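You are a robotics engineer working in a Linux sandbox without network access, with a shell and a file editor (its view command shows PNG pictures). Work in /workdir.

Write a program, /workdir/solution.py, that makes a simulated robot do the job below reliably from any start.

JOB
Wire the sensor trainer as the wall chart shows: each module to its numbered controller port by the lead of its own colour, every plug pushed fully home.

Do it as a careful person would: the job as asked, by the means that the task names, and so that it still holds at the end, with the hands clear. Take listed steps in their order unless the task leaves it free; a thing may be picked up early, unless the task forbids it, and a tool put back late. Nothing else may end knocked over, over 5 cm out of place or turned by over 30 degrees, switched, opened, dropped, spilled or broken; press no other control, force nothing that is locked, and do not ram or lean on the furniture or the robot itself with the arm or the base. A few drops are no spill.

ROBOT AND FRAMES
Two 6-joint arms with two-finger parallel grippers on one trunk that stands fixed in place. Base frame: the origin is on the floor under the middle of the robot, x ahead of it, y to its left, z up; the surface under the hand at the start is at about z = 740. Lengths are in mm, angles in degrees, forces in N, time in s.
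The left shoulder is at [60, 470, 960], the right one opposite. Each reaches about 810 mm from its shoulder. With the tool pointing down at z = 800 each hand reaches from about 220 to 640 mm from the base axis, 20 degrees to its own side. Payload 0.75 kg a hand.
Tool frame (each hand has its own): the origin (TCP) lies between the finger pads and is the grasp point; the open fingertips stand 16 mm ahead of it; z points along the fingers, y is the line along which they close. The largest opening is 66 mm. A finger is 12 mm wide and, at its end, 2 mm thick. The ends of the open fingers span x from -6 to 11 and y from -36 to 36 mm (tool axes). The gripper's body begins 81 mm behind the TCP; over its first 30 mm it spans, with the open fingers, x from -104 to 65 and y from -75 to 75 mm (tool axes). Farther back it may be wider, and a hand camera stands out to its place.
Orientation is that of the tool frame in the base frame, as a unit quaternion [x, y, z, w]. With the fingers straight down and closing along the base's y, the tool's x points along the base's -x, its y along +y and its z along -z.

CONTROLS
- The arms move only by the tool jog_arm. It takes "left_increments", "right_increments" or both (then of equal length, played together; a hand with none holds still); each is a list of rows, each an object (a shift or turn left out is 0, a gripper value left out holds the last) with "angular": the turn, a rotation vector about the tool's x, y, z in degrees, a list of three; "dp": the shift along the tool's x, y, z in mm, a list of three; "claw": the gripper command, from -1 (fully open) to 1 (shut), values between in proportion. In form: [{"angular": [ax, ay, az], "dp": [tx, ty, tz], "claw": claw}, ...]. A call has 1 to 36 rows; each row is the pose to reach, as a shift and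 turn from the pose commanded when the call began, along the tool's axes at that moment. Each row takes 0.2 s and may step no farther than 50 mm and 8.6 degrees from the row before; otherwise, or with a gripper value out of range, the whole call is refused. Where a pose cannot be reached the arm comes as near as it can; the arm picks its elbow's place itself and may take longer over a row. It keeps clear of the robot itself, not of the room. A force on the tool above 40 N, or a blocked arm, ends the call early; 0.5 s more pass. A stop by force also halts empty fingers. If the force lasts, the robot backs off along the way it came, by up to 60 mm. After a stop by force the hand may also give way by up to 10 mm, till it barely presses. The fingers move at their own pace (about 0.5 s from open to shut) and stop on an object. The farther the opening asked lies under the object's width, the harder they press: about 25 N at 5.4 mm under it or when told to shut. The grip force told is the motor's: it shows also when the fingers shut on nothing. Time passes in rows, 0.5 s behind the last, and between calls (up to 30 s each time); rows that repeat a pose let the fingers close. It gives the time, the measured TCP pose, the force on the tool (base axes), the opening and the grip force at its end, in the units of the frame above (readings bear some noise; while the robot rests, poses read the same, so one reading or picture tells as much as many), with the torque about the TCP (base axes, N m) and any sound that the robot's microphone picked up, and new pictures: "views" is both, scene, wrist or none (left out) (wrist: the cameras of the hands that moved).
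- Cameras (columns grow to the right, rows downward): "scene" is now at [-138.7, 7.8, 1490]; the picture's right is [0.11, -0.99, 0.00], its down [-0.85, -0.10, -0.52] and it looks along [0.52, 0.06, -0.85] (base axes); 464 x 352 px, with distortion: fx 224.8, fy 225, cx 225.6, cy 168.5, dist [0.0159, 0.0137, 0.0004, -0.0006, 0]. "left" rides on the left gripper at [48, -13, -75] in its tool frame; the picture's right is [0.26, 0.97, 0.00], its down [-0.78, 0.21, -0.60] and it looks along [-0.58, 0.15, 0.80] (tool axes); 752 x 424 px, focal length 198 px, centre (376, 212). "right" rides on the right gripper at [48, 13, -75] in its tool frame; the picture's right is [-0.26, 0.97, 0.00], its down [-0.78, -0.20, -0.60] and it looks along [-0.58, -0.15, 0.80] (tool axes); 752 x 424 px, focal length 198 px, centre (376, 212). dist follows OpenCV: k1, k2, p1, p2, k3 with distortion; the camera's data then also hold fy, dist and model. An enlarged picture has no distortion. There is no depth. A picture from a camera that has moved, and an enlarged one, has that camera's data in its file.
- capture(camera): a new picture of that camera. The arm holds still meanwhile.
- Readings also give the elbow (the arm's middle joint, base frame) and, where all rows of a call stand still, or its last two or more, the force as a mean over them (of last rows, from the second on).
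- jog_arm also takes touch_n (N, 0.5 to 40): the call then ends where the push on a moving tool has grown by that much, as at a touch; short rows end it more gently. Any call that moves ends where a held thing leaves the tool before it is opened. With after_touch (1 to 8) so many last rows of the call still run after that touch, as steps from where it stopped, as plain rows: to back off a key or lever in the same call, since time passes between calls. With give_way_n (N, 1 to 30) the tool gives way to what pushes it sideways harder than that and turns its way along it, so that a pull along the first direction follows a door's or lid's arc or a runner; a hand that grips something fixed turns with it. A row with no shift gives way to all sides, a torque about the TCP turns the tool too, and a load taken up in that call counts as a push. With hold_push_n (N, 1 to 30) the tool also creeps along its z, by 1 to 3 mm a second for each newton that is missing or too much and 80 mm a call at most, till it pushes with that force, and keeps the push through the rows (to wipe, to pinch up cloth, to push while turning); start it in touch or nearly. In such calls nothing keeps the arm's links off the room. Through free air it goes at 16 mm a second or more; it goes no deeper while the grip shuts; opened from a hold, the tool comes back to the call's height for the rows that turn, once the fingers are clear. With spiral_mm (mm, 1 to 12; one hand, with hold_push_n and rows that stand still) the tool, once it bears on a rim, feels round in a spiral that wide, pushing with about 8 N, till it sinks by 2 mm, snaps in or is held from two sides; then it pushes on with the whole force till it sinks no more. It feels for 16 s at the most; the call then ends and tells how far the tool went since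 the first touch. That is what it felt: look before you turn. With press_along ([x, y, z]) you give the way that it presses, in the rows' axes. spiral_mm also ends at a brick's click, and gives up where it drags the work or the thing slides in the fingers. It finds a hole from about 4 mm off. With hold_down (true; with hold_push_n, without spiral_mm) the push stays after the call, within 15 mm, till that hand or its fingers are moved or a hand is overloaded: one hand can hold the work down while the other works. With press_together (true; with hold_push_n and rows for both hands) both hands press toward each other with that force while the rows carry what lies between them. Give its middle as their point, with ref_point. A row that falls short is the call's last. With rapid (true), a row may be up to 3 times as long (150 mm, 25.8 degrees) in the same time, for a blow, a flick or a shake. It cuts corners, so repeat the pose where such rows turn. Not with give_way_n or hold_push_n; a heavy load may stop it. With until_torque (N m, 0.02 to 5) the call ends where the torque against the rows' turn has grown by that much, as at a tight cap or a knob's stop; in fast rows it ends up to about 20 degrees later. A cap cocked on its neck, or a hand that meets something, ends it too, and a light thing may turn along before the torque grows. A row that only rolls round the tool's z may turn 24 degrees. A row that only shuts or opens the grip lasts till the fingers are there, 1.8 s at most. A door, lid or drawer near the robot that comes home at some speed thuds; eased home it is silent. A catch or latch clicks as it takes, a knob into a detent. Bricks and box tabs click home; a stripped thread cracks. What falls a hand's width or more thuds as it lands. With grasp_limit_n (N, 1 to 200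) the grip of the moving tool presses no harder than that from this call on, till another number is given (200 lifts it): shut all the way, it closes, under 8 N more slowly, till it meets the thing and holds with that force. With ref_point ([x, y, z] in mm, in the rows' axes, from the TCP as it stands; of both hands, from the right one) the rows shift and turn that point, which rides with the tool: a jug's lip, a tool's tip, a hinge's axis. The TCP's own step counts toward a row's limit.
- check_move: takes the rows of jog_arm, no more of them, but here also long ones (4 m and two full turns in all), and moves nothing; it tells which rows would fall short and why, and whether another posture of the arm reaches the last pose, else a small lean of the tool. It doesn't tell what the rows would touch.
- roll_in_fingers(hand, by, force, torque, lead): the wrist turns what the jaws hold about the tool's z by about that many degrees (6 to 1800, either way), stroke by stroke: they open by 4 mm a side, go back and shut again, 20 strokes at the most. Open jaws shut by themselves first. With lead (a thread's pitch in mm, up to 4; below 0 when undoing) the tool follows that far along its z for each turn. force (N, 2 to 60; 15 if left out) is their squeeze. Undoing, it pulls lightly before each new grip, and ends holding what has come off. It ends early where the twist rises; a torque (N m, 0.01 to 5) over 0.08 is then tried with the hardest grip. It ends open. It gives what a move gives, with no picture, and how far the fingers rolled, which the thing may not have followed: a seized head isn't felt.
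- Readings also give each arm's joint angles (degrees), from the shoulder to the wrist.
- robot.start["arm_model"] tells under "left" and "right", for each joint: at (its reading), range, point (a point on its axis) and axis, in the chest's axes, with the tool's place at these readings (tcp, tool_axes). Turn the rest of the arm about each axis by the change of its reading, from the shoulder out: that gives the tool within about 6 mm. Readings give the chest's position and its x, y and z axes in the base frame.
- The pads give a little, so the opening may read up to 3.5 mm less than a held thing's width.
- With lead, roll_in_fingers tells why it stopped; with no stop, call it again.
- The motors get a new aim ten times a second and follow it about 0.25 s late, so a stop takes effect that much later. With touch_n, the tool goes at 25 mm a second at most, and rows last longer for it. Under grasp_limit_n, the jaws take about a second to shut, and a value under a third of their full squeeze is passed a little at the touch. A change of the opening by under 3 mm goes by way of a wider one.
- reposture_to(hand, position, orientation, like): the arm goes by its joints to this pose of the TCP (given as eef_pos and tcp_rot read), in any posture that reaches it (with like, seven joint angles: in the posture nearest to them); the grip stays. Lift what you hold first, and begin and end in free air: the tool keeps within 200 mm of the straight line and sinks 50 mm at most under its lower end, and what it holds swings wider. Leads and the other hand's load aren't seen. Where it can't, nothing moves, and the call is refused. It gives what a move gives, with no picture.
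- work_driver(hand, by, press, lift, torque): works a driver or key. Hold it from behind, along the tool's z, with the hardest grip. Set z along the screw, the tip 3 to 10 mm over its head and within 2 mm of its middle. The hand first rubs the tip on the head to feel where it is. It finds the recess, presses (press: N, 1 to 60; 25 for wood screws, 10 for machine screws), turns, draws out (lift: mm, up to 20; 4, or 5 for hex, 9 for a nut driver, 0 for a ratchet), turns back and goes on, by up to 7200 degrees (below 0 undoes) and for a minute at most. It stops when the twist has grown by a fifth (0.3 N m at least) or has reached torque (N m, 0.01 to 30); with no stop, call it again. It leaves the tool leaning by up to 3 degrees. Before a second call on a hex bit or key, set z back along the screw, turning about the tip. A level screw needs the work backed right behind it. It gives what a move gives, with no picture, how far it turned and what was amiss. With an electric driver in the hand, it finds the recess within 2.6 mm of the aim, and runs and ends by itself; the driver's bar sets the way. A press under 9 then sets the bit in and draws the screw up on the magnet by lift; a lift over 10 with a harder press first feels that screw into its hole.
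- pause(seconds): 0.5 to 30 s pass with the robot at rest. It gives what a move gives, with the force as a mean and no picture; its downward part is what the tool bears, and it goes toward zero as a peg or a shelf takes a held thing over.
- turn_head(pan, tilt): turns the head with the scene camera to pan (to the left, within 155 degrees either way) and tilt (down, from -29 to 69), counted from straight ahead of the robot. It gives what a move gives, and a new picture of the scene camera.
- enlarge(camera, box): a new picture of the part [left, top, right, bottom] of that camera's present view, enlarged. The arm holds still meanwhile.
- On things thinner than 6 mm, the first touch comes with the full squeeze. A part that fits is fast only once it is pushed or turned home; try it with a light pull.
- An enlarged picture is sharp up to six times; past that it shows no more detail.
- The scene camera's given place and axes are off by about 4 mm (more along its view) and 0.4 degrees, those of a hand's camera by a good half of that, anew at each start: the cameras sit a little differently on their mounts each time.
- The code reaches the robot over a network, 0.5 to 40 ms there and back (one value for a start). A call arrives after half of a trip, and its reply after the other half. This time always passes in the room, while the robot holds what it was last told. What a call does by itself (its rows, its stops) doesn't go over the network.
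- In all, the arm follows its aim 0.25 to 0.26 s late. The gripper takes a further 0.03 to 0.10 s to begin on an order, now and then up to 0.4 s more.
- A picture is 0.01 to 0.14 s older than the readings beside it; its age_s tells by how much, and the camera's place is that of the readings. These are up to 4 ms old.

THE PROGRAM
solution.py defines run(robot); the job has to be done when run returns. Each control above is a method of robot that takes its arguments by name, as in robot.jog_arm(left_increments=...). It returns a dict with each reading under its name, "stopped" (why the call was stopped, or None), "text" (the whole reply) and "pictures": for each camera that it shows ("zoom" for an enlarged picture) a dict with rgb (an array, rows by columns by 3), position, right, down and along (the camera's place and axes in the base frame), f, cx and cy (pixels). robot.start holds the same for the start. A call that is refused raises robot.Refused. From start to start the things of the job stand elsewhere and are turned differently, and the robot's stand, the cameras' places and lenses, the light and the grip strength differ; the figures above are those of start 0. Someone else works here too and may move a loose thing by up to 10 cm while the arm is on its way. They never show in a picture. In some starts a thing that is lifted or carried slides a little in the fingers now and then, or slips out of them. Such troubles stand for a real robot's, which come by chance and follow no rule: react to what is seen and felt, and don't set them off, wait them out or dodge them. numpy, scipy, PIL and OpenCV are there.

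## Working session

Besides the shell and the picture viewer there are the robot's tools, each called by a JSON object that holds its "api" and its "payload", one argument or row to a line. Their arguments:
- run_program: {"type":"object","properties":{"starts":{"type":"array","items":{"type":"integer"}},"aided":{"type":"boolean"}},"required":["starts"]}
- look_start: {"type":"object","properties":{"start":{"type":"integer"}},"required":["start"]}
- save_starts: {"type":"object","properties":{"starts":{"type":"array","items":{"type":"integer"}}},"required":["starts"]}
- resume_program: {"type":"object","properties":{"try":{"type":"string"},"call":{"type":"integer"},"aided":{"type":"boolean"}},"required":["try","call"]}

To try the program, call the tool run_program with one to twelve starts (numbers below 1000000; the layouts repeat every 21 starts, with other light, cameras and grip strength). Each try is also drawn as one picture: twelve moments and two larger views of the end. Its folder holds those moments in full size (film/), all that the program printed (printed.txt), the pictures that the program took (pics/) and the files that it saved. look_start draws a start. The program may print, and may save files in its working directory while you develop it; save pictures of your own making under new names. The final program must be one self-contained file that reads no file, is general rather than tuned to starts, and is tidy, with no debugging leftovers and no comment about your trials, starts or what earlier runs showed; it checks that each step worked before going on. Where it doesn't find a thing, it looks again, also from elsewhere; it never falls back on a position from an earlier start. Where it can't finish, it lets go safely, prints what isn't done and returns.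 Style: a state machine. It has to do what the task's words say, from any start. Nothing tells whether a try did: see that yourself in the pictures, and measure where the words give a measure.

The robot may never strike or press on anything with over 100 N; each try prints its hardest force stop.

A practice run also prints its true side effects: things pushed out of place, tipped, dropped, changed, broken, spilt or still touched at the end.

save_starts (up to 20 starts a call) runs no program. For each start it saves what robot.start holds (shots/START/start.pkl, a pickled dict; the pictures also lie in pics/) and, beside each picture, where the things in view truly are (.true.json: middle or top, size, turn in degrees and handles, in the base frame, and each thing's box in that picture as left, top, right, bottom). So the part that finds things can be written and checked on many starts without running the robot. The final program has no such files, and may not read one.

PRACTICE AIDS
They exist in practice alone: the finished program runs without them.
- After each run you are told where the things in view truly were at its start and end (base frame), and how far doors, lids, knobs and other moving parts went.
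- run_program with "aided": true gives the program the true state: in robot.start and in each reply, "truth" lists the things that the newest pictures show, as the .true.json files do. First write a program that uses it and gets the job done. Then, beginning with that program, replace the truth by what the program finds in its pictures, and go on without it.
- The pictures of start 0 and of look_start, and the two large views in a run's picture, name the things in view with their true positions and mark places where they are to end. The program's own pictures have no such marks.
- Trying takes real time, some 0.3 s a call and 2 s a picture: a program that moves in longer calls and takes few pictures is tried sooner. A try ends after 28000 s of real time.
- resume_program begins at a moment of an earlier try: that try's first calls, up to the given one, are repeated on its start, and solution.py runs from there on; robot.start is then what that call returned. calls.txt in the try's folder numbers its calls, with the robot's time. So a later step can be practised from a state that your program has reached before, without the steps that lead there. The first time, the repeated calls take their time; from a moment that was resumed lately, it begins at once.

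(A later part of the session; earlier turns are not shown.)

```bash
cd /workdir; ls; ls dev runs; wc -l dev/*.py; cat dev/base.py dev/kin.py dev/vis0.py
```

```text
dev
pics
runs
shots
solution.py
start0
tmp
dev:
am0.py
arm0.py
ba1.py
ba2.py
base.py
e1.py
e2.py
e3.py
e3h.py
e4.py
e5.py
e6.py
e7.py
e8.py
geo.py
id1.py
kin.py
plug0.py
reach.py
rect1.py
t1.py
t2.py
vis0.py

runs:
002_start1
003_start0
004_start0
005_start0
006_start0
007_start0
008_start0
009_start0
010_start0
011_start0
    2 dev/am0.py
   68 dev/arm0.py
   26 dev/ba1.py
   40 dev/ba2.py
   44 dev/base.py
   11 dev/e1.py
   15 dev/e2.py
   16 dev/e3.py
   22 dev/e3h.py
   22 dev/e4.py
   29 dev/e5.py
   13 dev/e6.py
   20 dev/e7.py
   37 dev/e8.py
   12 dev/geo.py
   28 dev/id1.py
   21 dev/kin.py
   47 dev/plug0.py
   13 dev/reach.py
   33 dev/rect1.py
   17 dev/t1.py
   14 dev/t2.py
  109 dev/vis0.py
  659 total
import numpy as np, json, pickle, cv2
from scipy.spatial.transform import Rotation as R
np.set_printoptions(precision=2,suppress=True,linewidth=150)
def ori(tilt,yaw=0):
    return R.from_euler('z',yaw,degrees=True)*R.from_euler('y',180-tilt,degrees=True)
class B:
    def __init__(s,robot):
        s.robot=robot; s.r=robot.start; s.log=[]; s.n=0
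    def keep(s,name,r):
        s.n+=1
        d={k:v for k,v in r.items() if k!='pictures'}
        d['call']=name; d['n']=s.n
        d['pics']={c:{k:v for k,v in p.items() if k!='rgb'} for c,p in r.get('pictures',{}).items()}
        if 'left_eef_pos' in r: s.r=r
        else: d.update({k:v for k,v in s.r.items() if k.startswith(('left','right'))})
        s.log.append(d); pickle.dump(s.log,open('log.pkl','wb'))
        return r
    def call(s,name,**k):
        return s.keep(name,getattr(s.robot,name)(**k))
    def pose(s,h):
        return np.array(s.r[h+'_eef_pos']),R.from_quat(s.r[h+'_tcp_rot'])
    def show(s,h,tag=''):
        r=s.r;p,q=s.pose(h)
        print(s.n,tag,h,p,q.as_euler('yxz',degrees=True),'F',r[h+'_contact_force'],'gap',r[h+'_finger_gap'],r[h+'_finger_force'],'J',r[h+'_joint angles'],r.get('stopped'),r.get('sound',''))
    def step(s,h,dp=(0,0,0),dr=None,claw=None,v=25,w=5,hold=0,**k):
        p,q=s.pose(h)
        dp=q.inv().apply(np.array(dp,float)); a=np.zeros(3) if dr is None else q.inv().apply(dr.as_rotvec(degrees=True))
        n=int(min(36-hold,max(1,np.ceil(np.linalg.norm(dp)/v),np.ceil(np.linalg.norm(a)/w))))
        rows=[{'dp':list(dp*(i+1)/n),'angular':list(a*(i+1)/n)} for i in range(n)]
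        rows+= [dict(rows[-1]) for _ in range(hold)]
        if claw is not None:
            for r in rows: r['claw']=claw
        return s.call('jog_arm',**{h+'_increments':rows},**k)
    def go(s,h,pos,rot=None,**k):
        p,q=s.pose(h)
        return s.step(h,np.array(pos)-p,None if rot is None else rot*q.inv(),**k)
    def look(s,h,X,half=40,pic=None):
        p,q=s.pose(h); sg=1 if h=='left' else -1
        c=p+q.apply([48,-13*sg,-75]); d=np.array(X)-c
        rt=q.apply([0.255*sg,0.967,0]); dn=q.apply([-0.777,0.205*sg,-0.595]); al=q.apply([-0.576,0.152*sg,0.803])
        u=376+197.6*(d@rt)/(d@al); v=212+197.6*(d@dn)/(d@al)
        w=half*752/424
        u=np.clip(u,w,752-w); v=np.clip(v,half,424-half)
        return s.call('enlarge',camera=h,box=[int(u-w),int(v-half),int(u+w),int(v+half)])
class Chain:
    def __init__(s,model,chest):
        k=[0,1,3,4,5,6]
        s.at=np.array(model['at'])[k]; s.pt=np.array(model['point'])[k]+chest; s.ax=np.array(model['axis'])[k]
        s.ax/=np.linalg.norm(s.ax,axis=1)[:,None]
        s.tcp=np.array(model['tcp'])+chest; s.rot=R.from_matrix(np.array(model['tool_axes']).T)
    def fk(s,q):
        M=np.eye(3); t=np.zeros(3); A=[];P=[]
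        for a,p,d in zip(s.ax,s.pt,np.radians(q-s.at)):
            A.append(M@a); P.append(M@p+t)
            r=R.from_rotvec(a*d).as_matrix(); t=t+M@(p-r@p); M=M@r
        tcp=M@s.tcp+t; A=np.array(A)
        return tcp,R.from_matrix(M)*s.rot,np.r_[np.radians(np.cross(A,tcp-np.array(P))).T,A.T]
    def ik(s,pos,rot,q):
        q=np.array(q,float)
        for i in range(40):
            p,r,J=s.fk(q); e=np.r_[pos-p,(rot*r.inv()).as_rotvec(degrees=True)]
            if np.abs(e).max()<1e-3: break
            d=np.linalg.solve(J.T@J+1e-4*np.eye(6),J.T@e); q+=d*min(1,15/np.abs(d).max())
        return q
def joints(r,h): return np.array(r[h+'_joint angles'])[[0,1,3,4,5,6]]
import numpy as np, cv2, itertools
from scipy.spatial.transform import Rotation as R
from scipy import ndimage as ndi
MODULE_Y=np.array([317,243,169,-169,-243,-317.]); PORT_Y=np.array([90,54,18,-18,-54,-90.])
HOLE_Z=26.; LABEL_Z=37.5
HOLES=np.array([[0,y,HOLE_Z] for y in np.r_[MODULE_Y,PORT_Y]])
class View:
    def __init__(s,rgb,pos,axes,f,c):
        s.rgb,s.pos,s.axes,s.f,s.c=rgb,np.array(pos,float),np.array(axes,float),f,np.array(c,float)
    @classmethod
    def of(k,p):
        A=R.from_matrix(np.array([p['right'],p['down'],p['along']])).as_matrix()
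        return k(p['rgb'],p['position'],A,p['f'],(p['cx']-.5,p['cy']-.5))
    def moved(s,rot,shift,about=(0,0,0)):
        return View(s.rgb,rot.apply(s.pos-about)+about+shift,rot.apply(s.axes),s.f,s.c)
    def project(s,X):
        d=(np.asarray(X,float)-s.pos)@s.axes.T
        return d[...,:2]/np.maximum(d[...,2:],1.)*s.f+s.c
    def rays(s,u):
        u=(np.asarray(u,float)-s.c)/s.f
        return u@s.axes[:2]+s.axes[2]
    def hit(s,u,ax,val):
        d=s.rays(u); return s.pos+d*((val-s.pos[ax])/d[...,ax:ax+1])
    def sample(s,X,img=None):
        u=s.project(X).astype(np.float32)
        return cv2.remap(s.rgb if img is None else img,u[...,0],u[...,1],cv2.INTER_LINEAR,borderValue=0)
def front_grid(y0,y1,z0,z1,k):
    Y,Z=np.meshgrid(np.arange(y0,y1,1/k),np.arange(z0,z1,1/k))
    return np.stack([0*Y,Y,Z],-1)
def hole_candidates(v,y0,y1,dz=30,k=2):
    G=front_grid(y0,y1,HOLE_Z-dz,HOLE_Z+dz,k)
    g=v.sample(G).astype(np.float32).max(2)
    core=cv2.GaussianBlur(g,(0,0),.6*k); soft=cv2.GaussianBlur(g,(0,0),.5*k)
    ring=[ndi.shift(soft,(5*k*np.sin(a),5*k*np.cos(a)),order=1) for a in np.arange(12)*np.pi/6]
    lo,hi=np.min(ring,0),np.max(ring,0)
    score=(lo-core)/(hi+10)
    out=[]
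    for r,c in zip(*np.nonzero((score==ndi.maximum_filter(score,8*k))&(score>.2))):
        n=int(4*k); w=g[r-n:r+n+1,c-n:c+n+1]
        if w.shape!=(2*n+1,2*n+1): continue
        w=np.clip(.8*lo[r,c]+.2*core[r,c]-w,0,None)
        out.append((score[r,c],(G[r-n:r+n+1,c-n:c+n+1]*w[...,None]).sum((0,1))/w.sum()))
    out.sort(key=lambda a:-a[0])
    return np.array([o[1] for o in out[:25]]).reshape(-1,3)
def jac(v,X,about):
    f=lambda x:v.moved(R.from_rotvec(x[:3],degrees=True),x[3:],about).project(X)
    u=f(np.zeros(6))
    return u,np.stack([(f(e*.01)-u)/.01 for e in np.eye(6)],-1)
def match_holes(v,about,sig):
    y=v.pos[1]; span=2.0*np.hypot(v.pos[0],v.pos[2])
    C=hole_candidates(v,max(y-span,-370),min(y+span,370))
    if len(C)<2: return None
    U=v.project(C); u,J=jac(v,HOLES,about); J=J*sig
    scale=v.f/((HOLES-v.pos)@v.axes[2])
    pairs=[]
    for i in range(len(HOLES)):
        if scale[i]<0 or abs(HOLES[i,1]-y)>span+30: continue
        S=np.linalg.inv(J[i]@J[i].T+np.eye(2)*scale[i]**2)
        pairs+=[(i,j) for j in range(len(U)) if (U[j]-u[i])@S@(U[j]-u[i])<16]
    best=None
    for a,b in itertools.combinations(pairs,2):
        if a[0]==b[0] or a[1]==b[1]: continue
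        got=[a,b]
        for tol in (6,3,0):
            I,K=np.array(got).T; w=1/(1.0*scale[I])
            A=(J[I]*w[:,None,None]).reshape(-1,6); e=((U[K]-u[I])*w[:,None]).ravel()
            x=np.linalg.solve(A.T@A+np.eye(6),A.T@e)
            if tol:
                got=[(i,j) for i,j in pairs if np.linalg.norm(U[j]-u[i]-J[i]@x)<tol*scale[i]]
                if len(got)<2: break
        else:
            cost=x@x+((A@x-e)**2).sum()-8*len(got)
            if best is None or cost<best[0]: best=(cost,I,U[K],x*sig)
    return best
def edge_points(v,reach):
    ys=[(y+d,0,1,1.) for y in MODULE_Y for d in (-22,-11,0,11,22)]+[(y,0,-1,1.) for y in np.arange(-105,106,14)]
    ys+=[(y+d,LABEL_Z,0,1.) for y in MODULE_Y for d in (-22,-11,0,11,22)]
    P,U=[],[]
    dz=np.arange(-reach,reach+.01,.25)
    for y,z,pol,w in ys:
        G=front_grid(y-3,y+3.1,0,.1,1).repeat(len(dz),0); G[...,2]=z+dz[:,None]
        u=v.project(G[[0,-1],[0,-1]])
        if (u<2).any() or (u>np.array(v.rgb.shape[1::-1])-3).any() or (G[0,0]-v.pos)@v.axes[2]<30: continue
        c=v.sample(G).astype(float).mean(1)
        if pol: s=pol*np.gradient(np.log(c.mean(1)+10))
        else:
            ch=c/(c.mean(1,keepdims=True)+10); s=np.gradient(np.linalg.norm(ch-ch[:4].mean(0),axis=1))
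        s=ndi.gaussian_filter1d(s,1.5); i=np.argmax(s)
        if s[i]<.025 or i<3 or i>len(dz)-4: continue
        d=dz[i]+.25*.5*(s[i-1]-s[i+1])/(s[i-1]-2*s[i]+s[i+1])
        P.append([0,y,z,pol]); U.append(v.project([0,y,z+d]))
    return np.array(P).reshape(-1,4),np.array(U).reshape(-1,2)
def locate(v0,about,sig=np.array([3,3,3,8,8,8.])):
    from scipy.optimize import least_squares
    m=match_holes(v0,about,sig)
    if m is None: return None
    _,I,U,x=m
    at=lambda x:v0.moved(R.from_rotvec(x[:3],degrees=True),x[3:],about)
    P,E=np.zeros((0,4)),np.zeros((0,2))
    for reach in (0,5,3):
        if reach: P,E=edge_points(at(x),reach)
        def res(x):
            v=at(x); e=(v.hit(E,0,0)[:,2]-P[:,2])/.4
            return np.r_[(v.hit(U,0,0)-HOLES[I])[:,1:].ravel()/.15,e,x/sig]
        r=least_squares(res,x,loss='soft_l1'); x=r.x
        if not reach:
            C=hole_candidates(at(x),max(v0.pos[1]-350,-340),min(v0.pos[1]+350,340),10)
            d=np.linalg.norm(C[None]-HOLES[:,None],axis=2); I=np.nonzero(d.min(1)<2.5)[0]; U=at(x).project(C[d.argmin(1)[I]])
    return x,at(x),I,U,P,E
```

```bash
cd /workdir; cat dev/plug0.py dev/arm0.py dev/e8.py; cat dev/geo.py; cat tmp/m.py
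```

```text
from scipy.optimize import least_squares
SIDES=12
PARTS={'body':((13,5.3),(12.3,6),(-12.3,6),(-13,5.3)),'boot':((-13,4.0),(-23,2.7)),'cable':((-23,2.2),(-34,2.6)),'pin':((27,.7),(25.8,1.75),(13,1.75))}
TINT={'red':(1,-.6,-.4),'yellow':(.4,.6,-1),'blue':(-.8,-.2,1),'green':(-.6,1,-.4),'orange':(1,-.1,-.9),'white':(.5,.3,0)}
def plug_rot(x): return R.from_euler('ZYX',x[3:6],degrees=True)
def place(x,L): return plug_rot(x).apply(L)+x[:3]
def outline(v,x,parts=('body','boot'),step=1.0):
    a=np.arange(SIDES)*2*np.pi/SIDES; hull={}
    for n,prof in PARTS.items():
        L=np.array([(s,r*np.cos(t),r*np.sin(t)) for s,r in prof for t in a])
        u=v.project(place(x,L)).astype(np.float32); i=cv2.convexHull(u,returnPoints=False)[:,0]
        hull[n]=(L[i],u[i])
    px=v.f/((x[:3]-v.pos)@v.axes[2]); LL,NN=[],[]
    for n in parts:
        L,u=hull[n]; L=np.r_[L,L[:1]]; u=np.r_[u,u[:1]]
        d=np.diff(u,axis=0); ln=np.linalg.norm(d,axis=1)+1e-9; cum=np.r_[0,np.cumsum(ln)]
        t=np.arange(0,cum[-1],step*px); k=np.minimum(np.searchsorted(cum,t,'right')-1,len(ln)-1); f=((t-cum[k])/ln[k])[:,None]
        P=L[k]*(1-f)+L[k+1]*f; U=u[k]+d[k]*f; N=d[k][:,::-1]*[1,-1]/ln[k][:,None]
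        N*=np.sign(((U-u.mean(0))*N).sum(1))[:,None]
        free=[all(cv2.pointPolygonTest(hull[m][1],(float(p[0]),float(p[1])),True)<-.4*px for m in hull if m!=n and m!='pin') for p in U]
        LL.append(P[free]); NN.append(N[free])
    return np.concatenate(LL),np.concatenate(NN),px
def pick(img,u):
    u=u.astype(np.float32); sh=u.shape[:-1]; u=u.reshape(-1,u.shape[-2],2)
    return cv2.remap(img,u[...,0],u[...,1],cv2.INTER_LINEAR,borderMode=cv2.BORDER_REPLICATE).reshape(sh)
def fit_plug(v,colour,x0,sig,reaches=(3,1.5,.7)):
    img=cv2.GaussianBlur(v.rgb.astype(np.float32)@np.float32(TINT[colour]),(0,0),1.0)
    x=np.array(x0,float)
    for reach in reaches:
        L,N,px=outline(v,x); U=v.project(place(x,L))
        d=np.linspace(-reach,reach,int(4*reach*px)|1)*px
        prof=pick(img,U[:,None]+N[:,None]*d[None,:,None])
        g=-np.gradient(prof,axis=1)/(d[1]-d[0])
        i=np.argmax(g*(1-.5*(d/d[-1])**2),1).clip(1,len(d)-2); r=np.arange(len(i))
        a,b,c=g[r,i-1],g[r,i],g[r,i+1]
        ok=(b>max(1.5,.15*np.percentile(b,75)))&(b>=a)&(b>=c)
        off=d[i]+(d[1]-d[0])*.5*(a-c)/np.minimum(a-2*b+c,-1e-6)
        E=(U+N*off[:,None])[ok]; L,N=L[ok],N[ok]
        s=.12*reach*px
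        res=lambda x:np.r_[((v.project(place(x,L))-E)*N).sum(1)/s,(x-x0)/sig]
        o=least_squares(res,x,loss='cauchy',x_scale=np.minimum(sig,1)); x=o.x
    e=o.fun[:len(E)]*s/px
    return x,(np.abs(e)<.25).sum()/len(ok),np.sqrt(np.mean(np.minimum(e**2,.04))),E
def draw_plug(im,v,x,E=()):
    L,N,px=outline(v,x,('body','boot','pin'),.5)
    for u in v.project(place(x,L)): cv2.circle(im,tuple(int(round(k*16)) for k in u),10,(0,255,255),-1,cv2.LINE_AA,4)
    for u in E: cv2.circle(im,tuple(int(round(k*16)) for k in u),14,(255,0,255),-1,cv2.LINE_AA,4)
STIFF=np.array([1.1,3.0,4.2,.6,1.5,.25])
def ori(tilt,yaw=0,roll=0):
    return R.from_euler('yxz',[180-tilt,roll,yaw],degrees=True)
class Arm:
    def __init__(s,b,h,model,chest):
        s.b,s.h=b,h; s.ch=Chain(model,np.array(chest)); s.fix=np.zeros(6); s.side=np.array([-1,1,-1,0,0,0.]); s.bias=np.zeros(6)
        s.aim=b.pose(h)
    def q(s): return s.ch.ik(*s.b.pose(s.h),joints(s.b.r,s.h))
    def true(s):
        p,r=s.b.pose(s.h); return Rt.inv().apply(p-O)+s.fix[3:],R.from_rotvec(s.fix[:3],degrees=True)*Rt.inv()*r
    def read(s,p,r): return Rt.apply(p-s.fix[3:])+O,Rt*R.from_rotvec(-s.fix[:3],degrees=True)*r
    def lag(s,q,side):
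        reach=np.linalg.norm((s.ch.fk(q)[0]-s.ch.pt[1])[:2])
        play=np.array([.25,.0031*reach,.9,.25,.3,.15]); sag=np.array([0,.55-.0034*reach,-.4,0,0,0])
        return sag+s.bias+side*play/2
    def send(s,qs,claw=None,**k):
        p0,r0=s.aim; rows=[]
        for q in qs:
            p,r,_=s.ch.fk(q); rows.append({'dp':list(r0.inv().apply(p-p0)),'angular':list((r0.inv()*r).as_rotvec(degrees=True))})
            if claw is not None: rows[-1]['claw']=claw
        rep=s.b.call('jog_arm',**{s.h+'_increments':rows},**k)
        s.aim=s.b.pose(s.h) if rep['stopped'] else (p,r); s.cmd=qs[-1]
        if rep['stopped']: print('STOP',rep['stopped'])
        return rep
    def path(s,way,step):
        p0,r0=s.true(); q=s.q(); out=[]
        for p,r in way:
            w=(r*r0.inv()).as_rotvec(degrees=True); n=int(max(1,np.ceil(np.linalg.norm(p-p0)/step),np.ceil(np.linalg.norm(w)/5)))
            for f in np.arange(1,n+1)/n:
                qn=s.ch.ik(*s.read(p0+(p-p0)*f,R.from_rotvec(w*f,degrees=True)*r0),q)
                s.side=np.where(np.abs(qn-q)>.08,np.sign(qn-q),s.side); q=qn; out.append(q+s.lag(q,s.side))
            p0,r0=p,r
        return out,q
    def move(s,way,step=25,heading=None,claw=None,learn=True,**k):
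        p,r=way[-1]
        if heading is not None: way=way[:-1]+[(p-heading,r)]
        qs,q=s.path(way,step)
        if heading is not None:
            qt=s.ch.ik(*s.read(p,r),q); side=np.sign(qt-q)
            qs+=[q+s.lag(q,-side)]
            n=max(3,int(np.linalg.norm(heading)/6))
            qs+=[q+(qt-q)*f+s.lag(qt,side) for f in np.arange(1,n+1)/n]; qs+=qs[-1:]; s.side=side; q=qt
        while qs:
            rep=s.send(qs[:36],claw,**(k if len(qs)<=36 else {})); qs=qs[36:]
        e=q-s.q()
        if heading is not None and learn: s.bias+=.5*e
        pp,rr=s.true()
        print(s.b.n,s.h,'err',pp-p,(rr*r.inv()).as_rotvec(degrees=True),'dq',e,'F',rep[s.h+'_contact_force'],rep[s.h+'_finger_gap'])
        return rep
    def view(s,pic,fixed=True):
        v=View.of(pic).moved(Rt.inv(),-O,O)
        return v.moved(R.from_rotvec(s.fix[:3],degrees=True),s.fix[3:],Rt.inv().apply(s.b.pose(s.h)[0]-O)) if fixed else v
    def loc(s):
        v=s.view(s.b.call('capture',camera=s.h)['pictures'][s.h],False)
        r=locate(v,Rt.inv().apply(s.b.pose(s.h)[0]-O))
        if r is None: print('no loc'); return
        s.fix=r[0]; print('fix',r[0],r[2])
    def zoom(s,X,half):
        p,q=s.true(); p0,q0=s.b.pose(s.h)
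        return s.view(s.b.look(s.h,p0+q0.apply(q.inv().apply(np.array(X)-p)),half)['pictures']['zoom'])
    def offset(s,q,force,at):
        p,r,J=s.ch.fk(q); F=Rt.apply(R.from_rotvec(-s.fix[:3],degrees=True).apply(force)); M=np.cross(r.apply(at),F)/1000
        return (np.degrees(J[:3].T@F)/1000+J[3:].T@M)/STIFF
Rt=R.from_euler('z',0.95,degrees=True); O=np.array([546,-13.3,752.])
def T(X): return Rt.inv().apply(np.array(X)-O)
def fitp(v,col,x0,sig):
    x=fit_plug(v,col,x0,sig,(4,3,1.5))[0]
    return min([fit_plug(v,col,np.r_[x[:5],r],sig,(1,.6)) for r in(0,10,20)],key=lambda r:r[2])
def run(robot):
    b=B(robot); s=robot.start
    L,Rr=[Arm(b,h,s['arm_model'][h],s['chest position']) for h in('left','right')]
    for a in (L,Rr):
        p,r=b.pose(a.h); b.call('reposture_to',hand=a.h,position=list(p),orientation=list(r.as_quat())); a.aim=(p,r)
    L.fix=np.array([-1.7,2,.4,-6,-2,1.]); Rr.fix=np.array([3.5,3.3,-4.5,2,-11,-7.])
    Rr.move([(np.array([-120,-60,110.]),ori(45,62))])
    P=T([474,71,758]); q=ori(22); G=np.array([2,0,14.])
    down=np.array([.3,0,-1])
    L.move([(P+[-2,0,13]-55*down,q)],heading=10*down,claw=.3); L.loc()
    x=fitp(L.zoom(P,40),'blue',np.r_[P,0,0,0],np.array([5,5,1,5,2,30.])); print(x[:3]); P=x[0][:3]
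    tcp=P+[-5,0,11]
    L.move([(tcp,q)],heading=40*down,learn=False)
    x=fitp(L.zoom(P,40),'blue',np.r_[P,0,0,0],np.array([5,5,3,5,2,30.])); print(x[:3],x[0][:3]-L.true()[0])
    L.send([L.cmd]*3,claw=1); b.show('left')
    L.move([(L.true()[0]+[0,0,25],q)])
    p,r=L.true(); x=fitp(L.zoom(p+[3,0,-12],40),'blue',np.r_[p+[5,0,-12],0,0,0],np.array([5,3,5,5,10,30.])); print(x[:3])
    tip=r.inv().apply(place(x[0],[27,0,0])-p); ax=r.inv().apply(plug_rot(x[0]).apply([1,0,0])); print('tip',tip,'ax',ax)
    S=np.array([0,169,26.]); X=np.array([1.,0,0])
    q=R.align_vectors([X],[q.apply(ax)])[0]*q
    L.move([(S-14*X-q.apply(tip),q)],heading=12*X); L.loc()
    for i in range(6):
        L.move([(S-4*X-q.apply(tip),q)],heading=10*X)
    L.loc()
    L.move([(S-3*X-q.apply(tip),q)],heading=10*X)
    L.zoom(S-10*X,40)
    for d in (0,2,4,6,8):
        L.move([(S+d*X-q.apply(tip),q)],step=2)
    Rr.zoom(S-10*X,36)
    q0=L.q(); c0=L.cmd
    for F in (2,4,6,8,10,12,14,16,18,20,22):
        qq=L.q()
        rep=L.send([qq+L.lag(qq,L.side)+L.offset(qq,F*X,tip)]*3)
        p,r=L.true(); print(F,p+r.apply(tip)-S,(r*q.inv()).as_rotvec(degrees=True),rep['left_contact_force'],rep.get('heard'))
        if F%4==0: Rr.zoom(S-10*X,36)
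        if rep.get('heard'): break
    Rr.zoom(S-10*X,36); L.zoom(S-10*X,40)
import numpy as np, json, cv2, pickle
np.set_printoptions(precision=2,suppress=True,linewidth=150)
def load(f):
    d=json.load(open(f+'.json')); d={k:(np.array(v) if isinstance(v,list) else v) for k,v in d.items()}
    d['rgb']=cv2.imread(f+'.png')[:,:,::-1].copy(); return d
def ray(p,u,v):
    return p['along']+p['right']*(u-p['cx'])/p['f']+p['down']*(v-p['cy'])/p['f']
def hit(p,u,v,ax,val):
    d=ray(p,u,v); return p['position']+d*(val-p['position'][ax])/d[ax]
def proj(p,X):
    d=np.array(X)-p['position']; z=d@p['along']
    return np.stack([d@p['right']/z*p['f']+p['cx'],d@p['down']/z*p['f']+p['cy']],-1)
#!/usr/bin/env python3
import sys, cv2, numpy as np
# usage: m.py cols scale files...
cols=int(sys.argv[1]); sc=float(sys.argv[2]); fs=sys.argv[3:]
ims=[cv2.imread(f) for f in fs]
ims=[cv2.resize(i,None,fx=sc,fy=sc,interpolation=cv2.INTER_CUBIC if sc>1 else cv2.INTER_AREA) for i in ims]
H=max(i.shape[0] for i in ims); W=max(i.shape[1] for i in ims)
rows=(len(ims)+cols-1)//cols
m=np.zeros((rows*H,cols*W,3),np.uint8)
for k,(i,f) in enumerate(zip(ims,fs)):
    y,x=(k//cols)*H,(k%cols)*W
    m[y:y+i.shape[0],x:x+i.shape[1]]=i
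    cv2.putText(m,f.split('/')[-1][:-4],(x+4,y+14),0,0.45,(0,255,255),1)
cv2.imwrite('/workdir/tmp/m.png',m)
```

```bash
cd /workdir; ls runs/011_start0 runs/011_start0/pics; cat runs/011_start0/printed.txt; cat runs/011_start0/calls.txt | cut -c1-200; ls shots/3 shots/3/pics; cat shots/3/pics/*scene.true.json | head -c 5000
```

```text
runs/011_start0:
calls.txt
film
film.png
log.pkl
pics
printed.txt
solution.py

runs/011_start0/pics:
000_left.json
000_left.png
000_right.json
000_right.png
000_scene.json
000_scene.png
006_left.json
006_left.png
007_zoom.json
007_zoom.png
010_zoom.json
010_zoom.png
013_zoom.json
013_zoom.png
015_left.json
015_left.png
024_left.json
024_left.png
027_zoom.json
027_zoom.png
033_zoom.json
033_zoom.png
037_zoom.json
037_zoom.png
040_zoom.json
040_zoom.png
044_zoom.json
044_zoom.png
046_zoom.json
046_zoom.png
047_zoom.json
047_zoom.png
3 right err [-0.37 -2.18  0.6 ] [-0.37 -0.2   0.33] dq [ 0.14  0.32 -0.28  0.83 -0.15 -0.22] F [-4.4, -3.7, 2.4] 66.0
4 left err [-0.47  0.02  1.1 ] [ 0.06  0.08 -0.09] dq [-0.02  0.13  0.02 -0.13 -0.19  0.21] F [-5.5, 6.8, 2.0] 23.0
fix [-2.15  2.64  0.14 -4.39 -3.6   4.  ] [ 0  1  3  6 10 11]
(array([-69.88,  84.46,   5.13,  -0.24,   0.16,   7.28]), np.float64(0.9390243902439024), np.float64(0.0392798171490136))
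7 left err [ 0.09 -3.58  6.87] [-0.29 -0.34 -0.31] dq [-0.23  0.52  0.38 -0.12 -0.41  0.36] F [-8.4, 8.2, 10.8] 23.5
(array([-68.51,  84.38,   6.35,  -0.27,   1.01,  13.29]), np.float64(0.9420289855072463), np.float64(0.053129602872491945)) [  6.29   3.5  -16.66]
9  left [475.4  70.  770.9] [154.81   1.71   0.74] F [-6.1, 6.0, 8.8] gap 10.8 24.8 J [50.9, 49.8, 0.0, 71.6, -28.5, 47.2, 68.7] None 
10 left err [ 0.19 -0.4  -0.4 ] [-0.02  0.03  0.19] dq [-0.01 -0.16  0.24 -0.04 -0.13 -0.15] F [0.0, -0.9, -5.4] 10.8
(array([-70.1 ,  81.67,  33.78,   0.27,   4.58,   5.32]), np.float64(0.859375), np.float64(0.07915895447581016))
tip [-22.08   1.24  26.03] ax [-0.89  0.    0.45]
12 left err [ 0.02 -1.    0.19] [-0.38 -0.15  0.17] dq [-0.04  0.03 -0.08  0.14  0.31 -0.49] F [-5.5, 4.0, 2.1] 10.8
fix [-2.13  1.55  0.37 -5.56 -2.63  0.98] [2 6 7 8 9]
14 left err [-0.86 -0.4   0.17] [ 0.11 -0.18 -0.08] dq [-0.17  0.08 -0.2   0.44  0.05 -0.41] F [-6.3, 5.0, 1.0] 10.8
15 left err [-0.45 -0.3  -0.63] [-0.06  0.07  0.11] dq [-0.05 -0.07  0.01 -0.05 -0.   -0.14] F [-6.6, 5.5, 1.5] 10.8
16 left err [ 0.85 -0.03  0.77] [0.03 0.32 0.24] dq [ 0.1  -0.12  0.54 -0.71 -0.56  0.59] F [-6.9, 6.8, 1.5] 10.8
17 left err [-0.84  0.6  -0.03] [-0.23  0.07 -0.16] dq [ 0.09  0.25 -0.47 -0.14  0.45  0.16] F [-6.4, 5.0, 1.4] 10.8
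18 left err [ 0.65 -0.12  0.17] [-0.01 -0.16 -0.11] dq [ 0.02 -0.02  0.02  0.19  0.12 -0.04] F [-5.9, 4.9, 2.0] 10.8
19 left err [-0.16 -0.71 -0.53] [0.08 0.18 0.02] dq [-0.06 -0.18  0.3  -0.28 -0.28  0.23] F [-6.2, 4.6, 2.0] 10.8
fix [-2.15  1.97  0.36 -5.11 -2.85  1.45] [0 2 6 7 8]
21 left err [ 0.1  -0.55  0.83] [-0.05 -0.1  -0.01] dq [-0.05  0.06  0.04  0.05 -0.02 -0.07] F [-5.8, 5.6, 2.4] 10.8
23 left err [-0.37  0.91  0.63] [ 0.06 -0.1   0.02] dq [ 0.01  0.21 -0.3   0.26  0.07 -0.22] F [-6.3, 5.2, 1.7] 10.8
24 left err [-1.2  -0.41  0.23] [-0.   -0.1  -0.23] dq [-0.12  0.18 -0.34  0.23  0.22 -0.14] F [-6.6, 4.5, 1.1] 10.8
25 left err [-1.7  -0.43 -0.07] [-0.03 -0.1  -0.12] dq [-0.17  0.19 -0.44  0.32  0.24 -0.39] F [-8.5, 6.8, 3.7] 10.8
26 left err [-2.9  -0.55 -0.07] [0.04 0.13 0.12] dq [-0.27  0.22 -0.41  0.08 -0.1  -0.46] F [-10.1, 7.1, 3.9] 10.8
27 left err [-2.8  -0.78 -0.07] [0.13 0.13 0.26] dq [-0.33  0.13 -0.23  0.13 -0.32 -0.6 ] F [-11.0, 7.3, 5.4] 10.8
2 [ 5.34 -0.55  0.01] [0.49 0.24 0.22] [-9.3, 5.5, 1.3] None
4 [ 6.25 -0.69  0.22] [ 0.59  0.23 -0.23] [-11.8, 4.4, 0.7] None
6 [ 6.48 -0.84  0.18] [ 0.61  0.12 -0.34] [-14.5, 8.0, 2.2] None
8 [ 7.08 -0.83 -0.11] [ 0.86  0.11 -0.4 ] [-16.5, 5.2, 2.0] None
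10 [ 7.64 -0.98  0.02] [ 1.18 -0.12 -0.8 ] [-17.8, 2.9, 1.8] None
12 [ 8.41 -1.04  0.67] [ 1.5  -0.38 -1.19] [-19.6, 3.2, 0.2] None
14 [11.76 -1.17  2.42] [ 2.   -1.01 -1.89] [-16.6, 2.3, -3.2] snap
1 0.8 s reposture_to
2 1.5 s reposture_to
3 5.4 s jog_arm
4 9.5 s jog_arm
5 9.5 s capture
6 9.7 s enlarge
7 12.1 s jog_arm
8 12.1 s enlarge
9 13.4 s jog_arm
10 14.3 s jog_arm
11 14.3 s enlarge
12 16.7 s jog_arm
13 16.7 s capture
14 18.5 s jog_arm
15 20.2 s jog_arm
16 21.9 s jog_arm
17 23.7 s jog_arm
18 25.4 s jog_arm
19 27.1 s jog_arm
20 27.1 s capture
21 28.9 s jog_arm
22 28.9 s enlarge
23 29.8 s jog_arm
24 30.7 s jog_arm
25 31.7 s jog_arm
26 32.6 s jog_arm
27 33.7 s jog_arm
28 33.7 s enlarge
29 34.8 s jog_arm
30 35.9 s jog_arm
31 35.9 s enlarge
32 37.0 s jog_arm
33 38.2 s jog_arm
34 38.2 s enlarge
35 39.3 s jog_arm
36 40.4 s jog_arm
37 40.4 s enlarge
38 41.5 s jog_arm
39 41.6 s enlarge
40 41.6 s enlarge
shots/3:
pics
start.pkl

shots/3/pics:
000_left.json
000_left.png
000_left.true.json
000_right.json
000_right.png
000_right.true.json
000_scene.json
000_scene.png
000_scene.true.json
{"time_s": 0.0, "things": [{"name": "red patch lead", "centre": [356.0, 279.0, 754.0], "corners": [[454.0, 251.0, 758.0], [455.0, 303.0, 758.0], [277.0, 297.0, 754.0], [273.0, 261.0, 754.0]], "top_z": 758.0, "box": [209, 162, 233, 192]}, {"name": "red plug", "centre": [478.0, 302.0, 758.0], "size": [12.0, 12.0, 50.0], "yaw": -91.0, "tilt": 90, "foot_top_z": [752.0, 764.0]}, {"name": "red plug", "centre": [477.0, 250.0, 758.0], "size": [12.0, 12.0, 50.0], "yaw": -91.0, "tilt": 90, "foot_top_z": [752.0, 764.0]}, {"name": "yellow patch lead", "centre": [359.0, 397.0, 754.0], "corners": [[456.0, 369.0, 758.0], [458.0, 421.0, 758.0], [277.0, 417.0, 754.0], [281.0, 378.0, 754.0]], "top_z": 758.0, "box":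 [187, 155, 213, 183]}, {"name": "yellow plug", "centre": [481.0, 420.0, 758.0], "size": [12.0, 12.0, 50.0], "yaw": -91.0, "tilt": 90, "foot_top_z": [752.0, 764.0]}, {"name": "yellow plug", "centre": [479.0, 368.0, 758.0], "size": [12.0, 12.0, 50.0], "yaw": -91.0, "tilt": 90, "foot_top_z": [752.0, 764.0]}, {"name": "blue patch lead", "centre": [354.0, 161.0, 754.0], "corners": [[451.0, 133.0, 758.0], [452.0, 185.0, 758.0], [276.0, 184.0, 754.0], [276.0, 143.0, 754.0]], "top_z": 758.0, "box": [230, 169, 254, 200]}, {"name": "blue plug", "centre": [475.0, 184.0, 758.0], "size": [12.0, 12.0, 50.0], "yaw": -91.0, "tilt": 90, "foot_top_z": [752.0, 764.0]}, {"name": "blue plug", "centre": [474.0, 132.0, 758.0], "size": [12.0, 12.0, 50.0], "yaw": -91.0, "tilt": 90, "foot_top_z": [752.0, 764.0]}, {"name": "green patch lead", "centre": [351.0, 43.0, 754.0], "corners": [[449.0, 15.0, 758.0], [450.0, 67.0, 758.0], [273.0, 60.0, 754.0], [272.0, 22.0, 754.0]], "top_z": 758.0, "box": [256, 177, 277, 212]}, {"name": "green plug", "centre": [473.0, 67.0, 758.0], "size": [12.0, 12.0, 50.0], "yaw": -91.0, "tilt": 90, "foot_top_z": [752.0, 764.0]}, {"name": "green plug", "centre": [472.0, 14.0, 758.0], "size": [12.0, 12.0, 50.0], "yaw": -91.0, "tilt": 90, "foot_top_z": [752.0, 764.0]}, {"name": "white patch lead", "centre": [346.0, -193.0, 754.0], "corners": [[444.0, -221.0, 758.0], [445.0, -169.0, 758.0], [268.0, -176.0, 754.0], [266.0, -214.0, 754.0]], "top_z": 758.0, "box": [309, 195, 328, 235]}, {"name": "white plug", "centre": [468.0, -169.0, 758.0], "size": [12.0, 12.0, 50.0], "yaw": -91.0, "tilt": 90, "foot_top_z": [752.0, 764.0]}, {"name": "white plug", "centre": [467.0, -222.0, 758.0], "size": [12.0, 12.0, 50.0], "yaw": -91.0, "tilt": 90, "foot_top_z": [752.0, 764.0], "box": [326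, 191, 330, 199]}, {"name": "orange patch lead", "centre": [348.0, -75.0, 754.0], "corners": [[446.0, -103.0, 758.0], [447.0, -51.0, 758.0], [267.0, -55.0, 754.0], [271.0, -94.0, 754.0]], "top_z": 758.0, "box": [281, 186, 302, 223]}]}
```

View /workdir/start0/pics/000_scene.png

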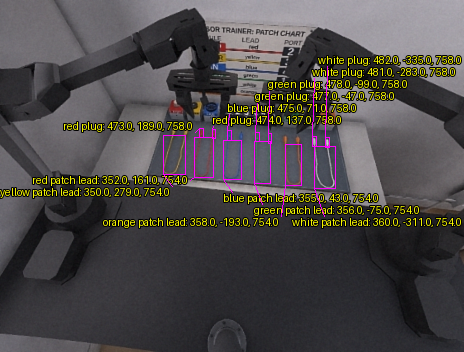

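```bash
cd /workdir; python3 tmp/m.py 2 1 runs/011_start0/pics/{006_left,007_zoom,010_zoom,013_zoom,024_left,027_zoom,033_zoom,046_zoom}.png; ls runs/00[2-9]*/pics/*.png | tr '\n' ' '
```

```text
runs/002_start1/pics/000_left.png runs/002_start1/pics/000_right.png runs/002_start1/pics/000_scene.png runs/003_start0/pics/000_left.png runs/003_start0/pics/000_right.png runs/003_start0/pics/000_scene.png runs/003_start0/pics/002_scene.png runs/003_start0/pics/003_zoom.png runs/003_start0/pics/004_zoom.png runs/003_start0/pics/005_zoom.png runs/003_start0/pics/006_zoom.png runs/003_start0/pics/007_zoom.png runs/004_start0/pics/000_left.png runs/004_start0/pics/000_right.png runs/004_start0/pics/000_scene.png runs/004_start0/pics/002_scene.png runs/004_start0/pics/004_left.png runs/004_start0/pics/004_scene.png runs/004_start0/pics/005_zoom.png runs/004_start0/pics/007_left.png runs/004_start0/pics/007_scene.png runs/004_start0/pics/008_zoom.png runs/004_start0/pics/010_left.png runs/004_start0/pics/010_scene.png runs/004_start0/pics/011_zoom.png runs/005_start0/pics/000_left.png runs/005_start0/pics/000_right.png runs/005_start0/pics/000_scene.png runs/005_start0/pics/004_left.png runs/005_start0/pics/005_zoom.png runs/005_start0/pics/007_left.png runs/005_start0/pics/008_zoom.png runs/005_start0/pics/011_left.png runs/005_start0/pics/012_zoom.png runs/005_start0/pics/014_left.png runs/005_start0/pics/015_zoom.png runs/005_start0/pics/019_right.png runs/005_start0/pics/021_zoom.png runs/005_start0/pics/023_right.png runs/005_start0/pics/024_zoom.png runs/005_start0/pics/026_right.png runs/005_start0/pics/027_zoom.png runs/006_start0/pics/000_left.png runs/006_start0/pics/000_right.png runs/006_start0/pics/000_scene.png runs/006_start0/pics/006_left.png runs/006_start0/pics/010_left.png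 runs/006_start0/pics/013_zoom.png runs/006_start0/pics/016_zoom.png runs/006_start0/pics/017_zoom.png runs/006_start0/pics/020_zoom.png runs/006_start0/pics/021_left.png runs/006_start0/pics/022_left.png runs/006_start0/pics/023_zoom.png runs/006_start0/pics/024_zoom.png runs/007_start0/pics/000_left.png runs/007_start0/pics/000_right.png runs/007_start0/pics/000_scene.png runs/008_start0/pics/000_left.png runs/008_start0/pics/000_right.png runs/008_start0/pics/000_scene.png runs/009_start0/pics/023_left.png runs/009_start0/pics/029_left.png runs/009_start0/pics/033_left.png runs/009_start0/pics/034_zoom.png runs/009_start0/pics/035_zoom.png runs/009_start0/pics/038_zoom.png runs/009_start0/pics/039_zoom.png runs/009_start0/pics/041_zoom.png runs/009_start0/pics/042_zoom.png 
```

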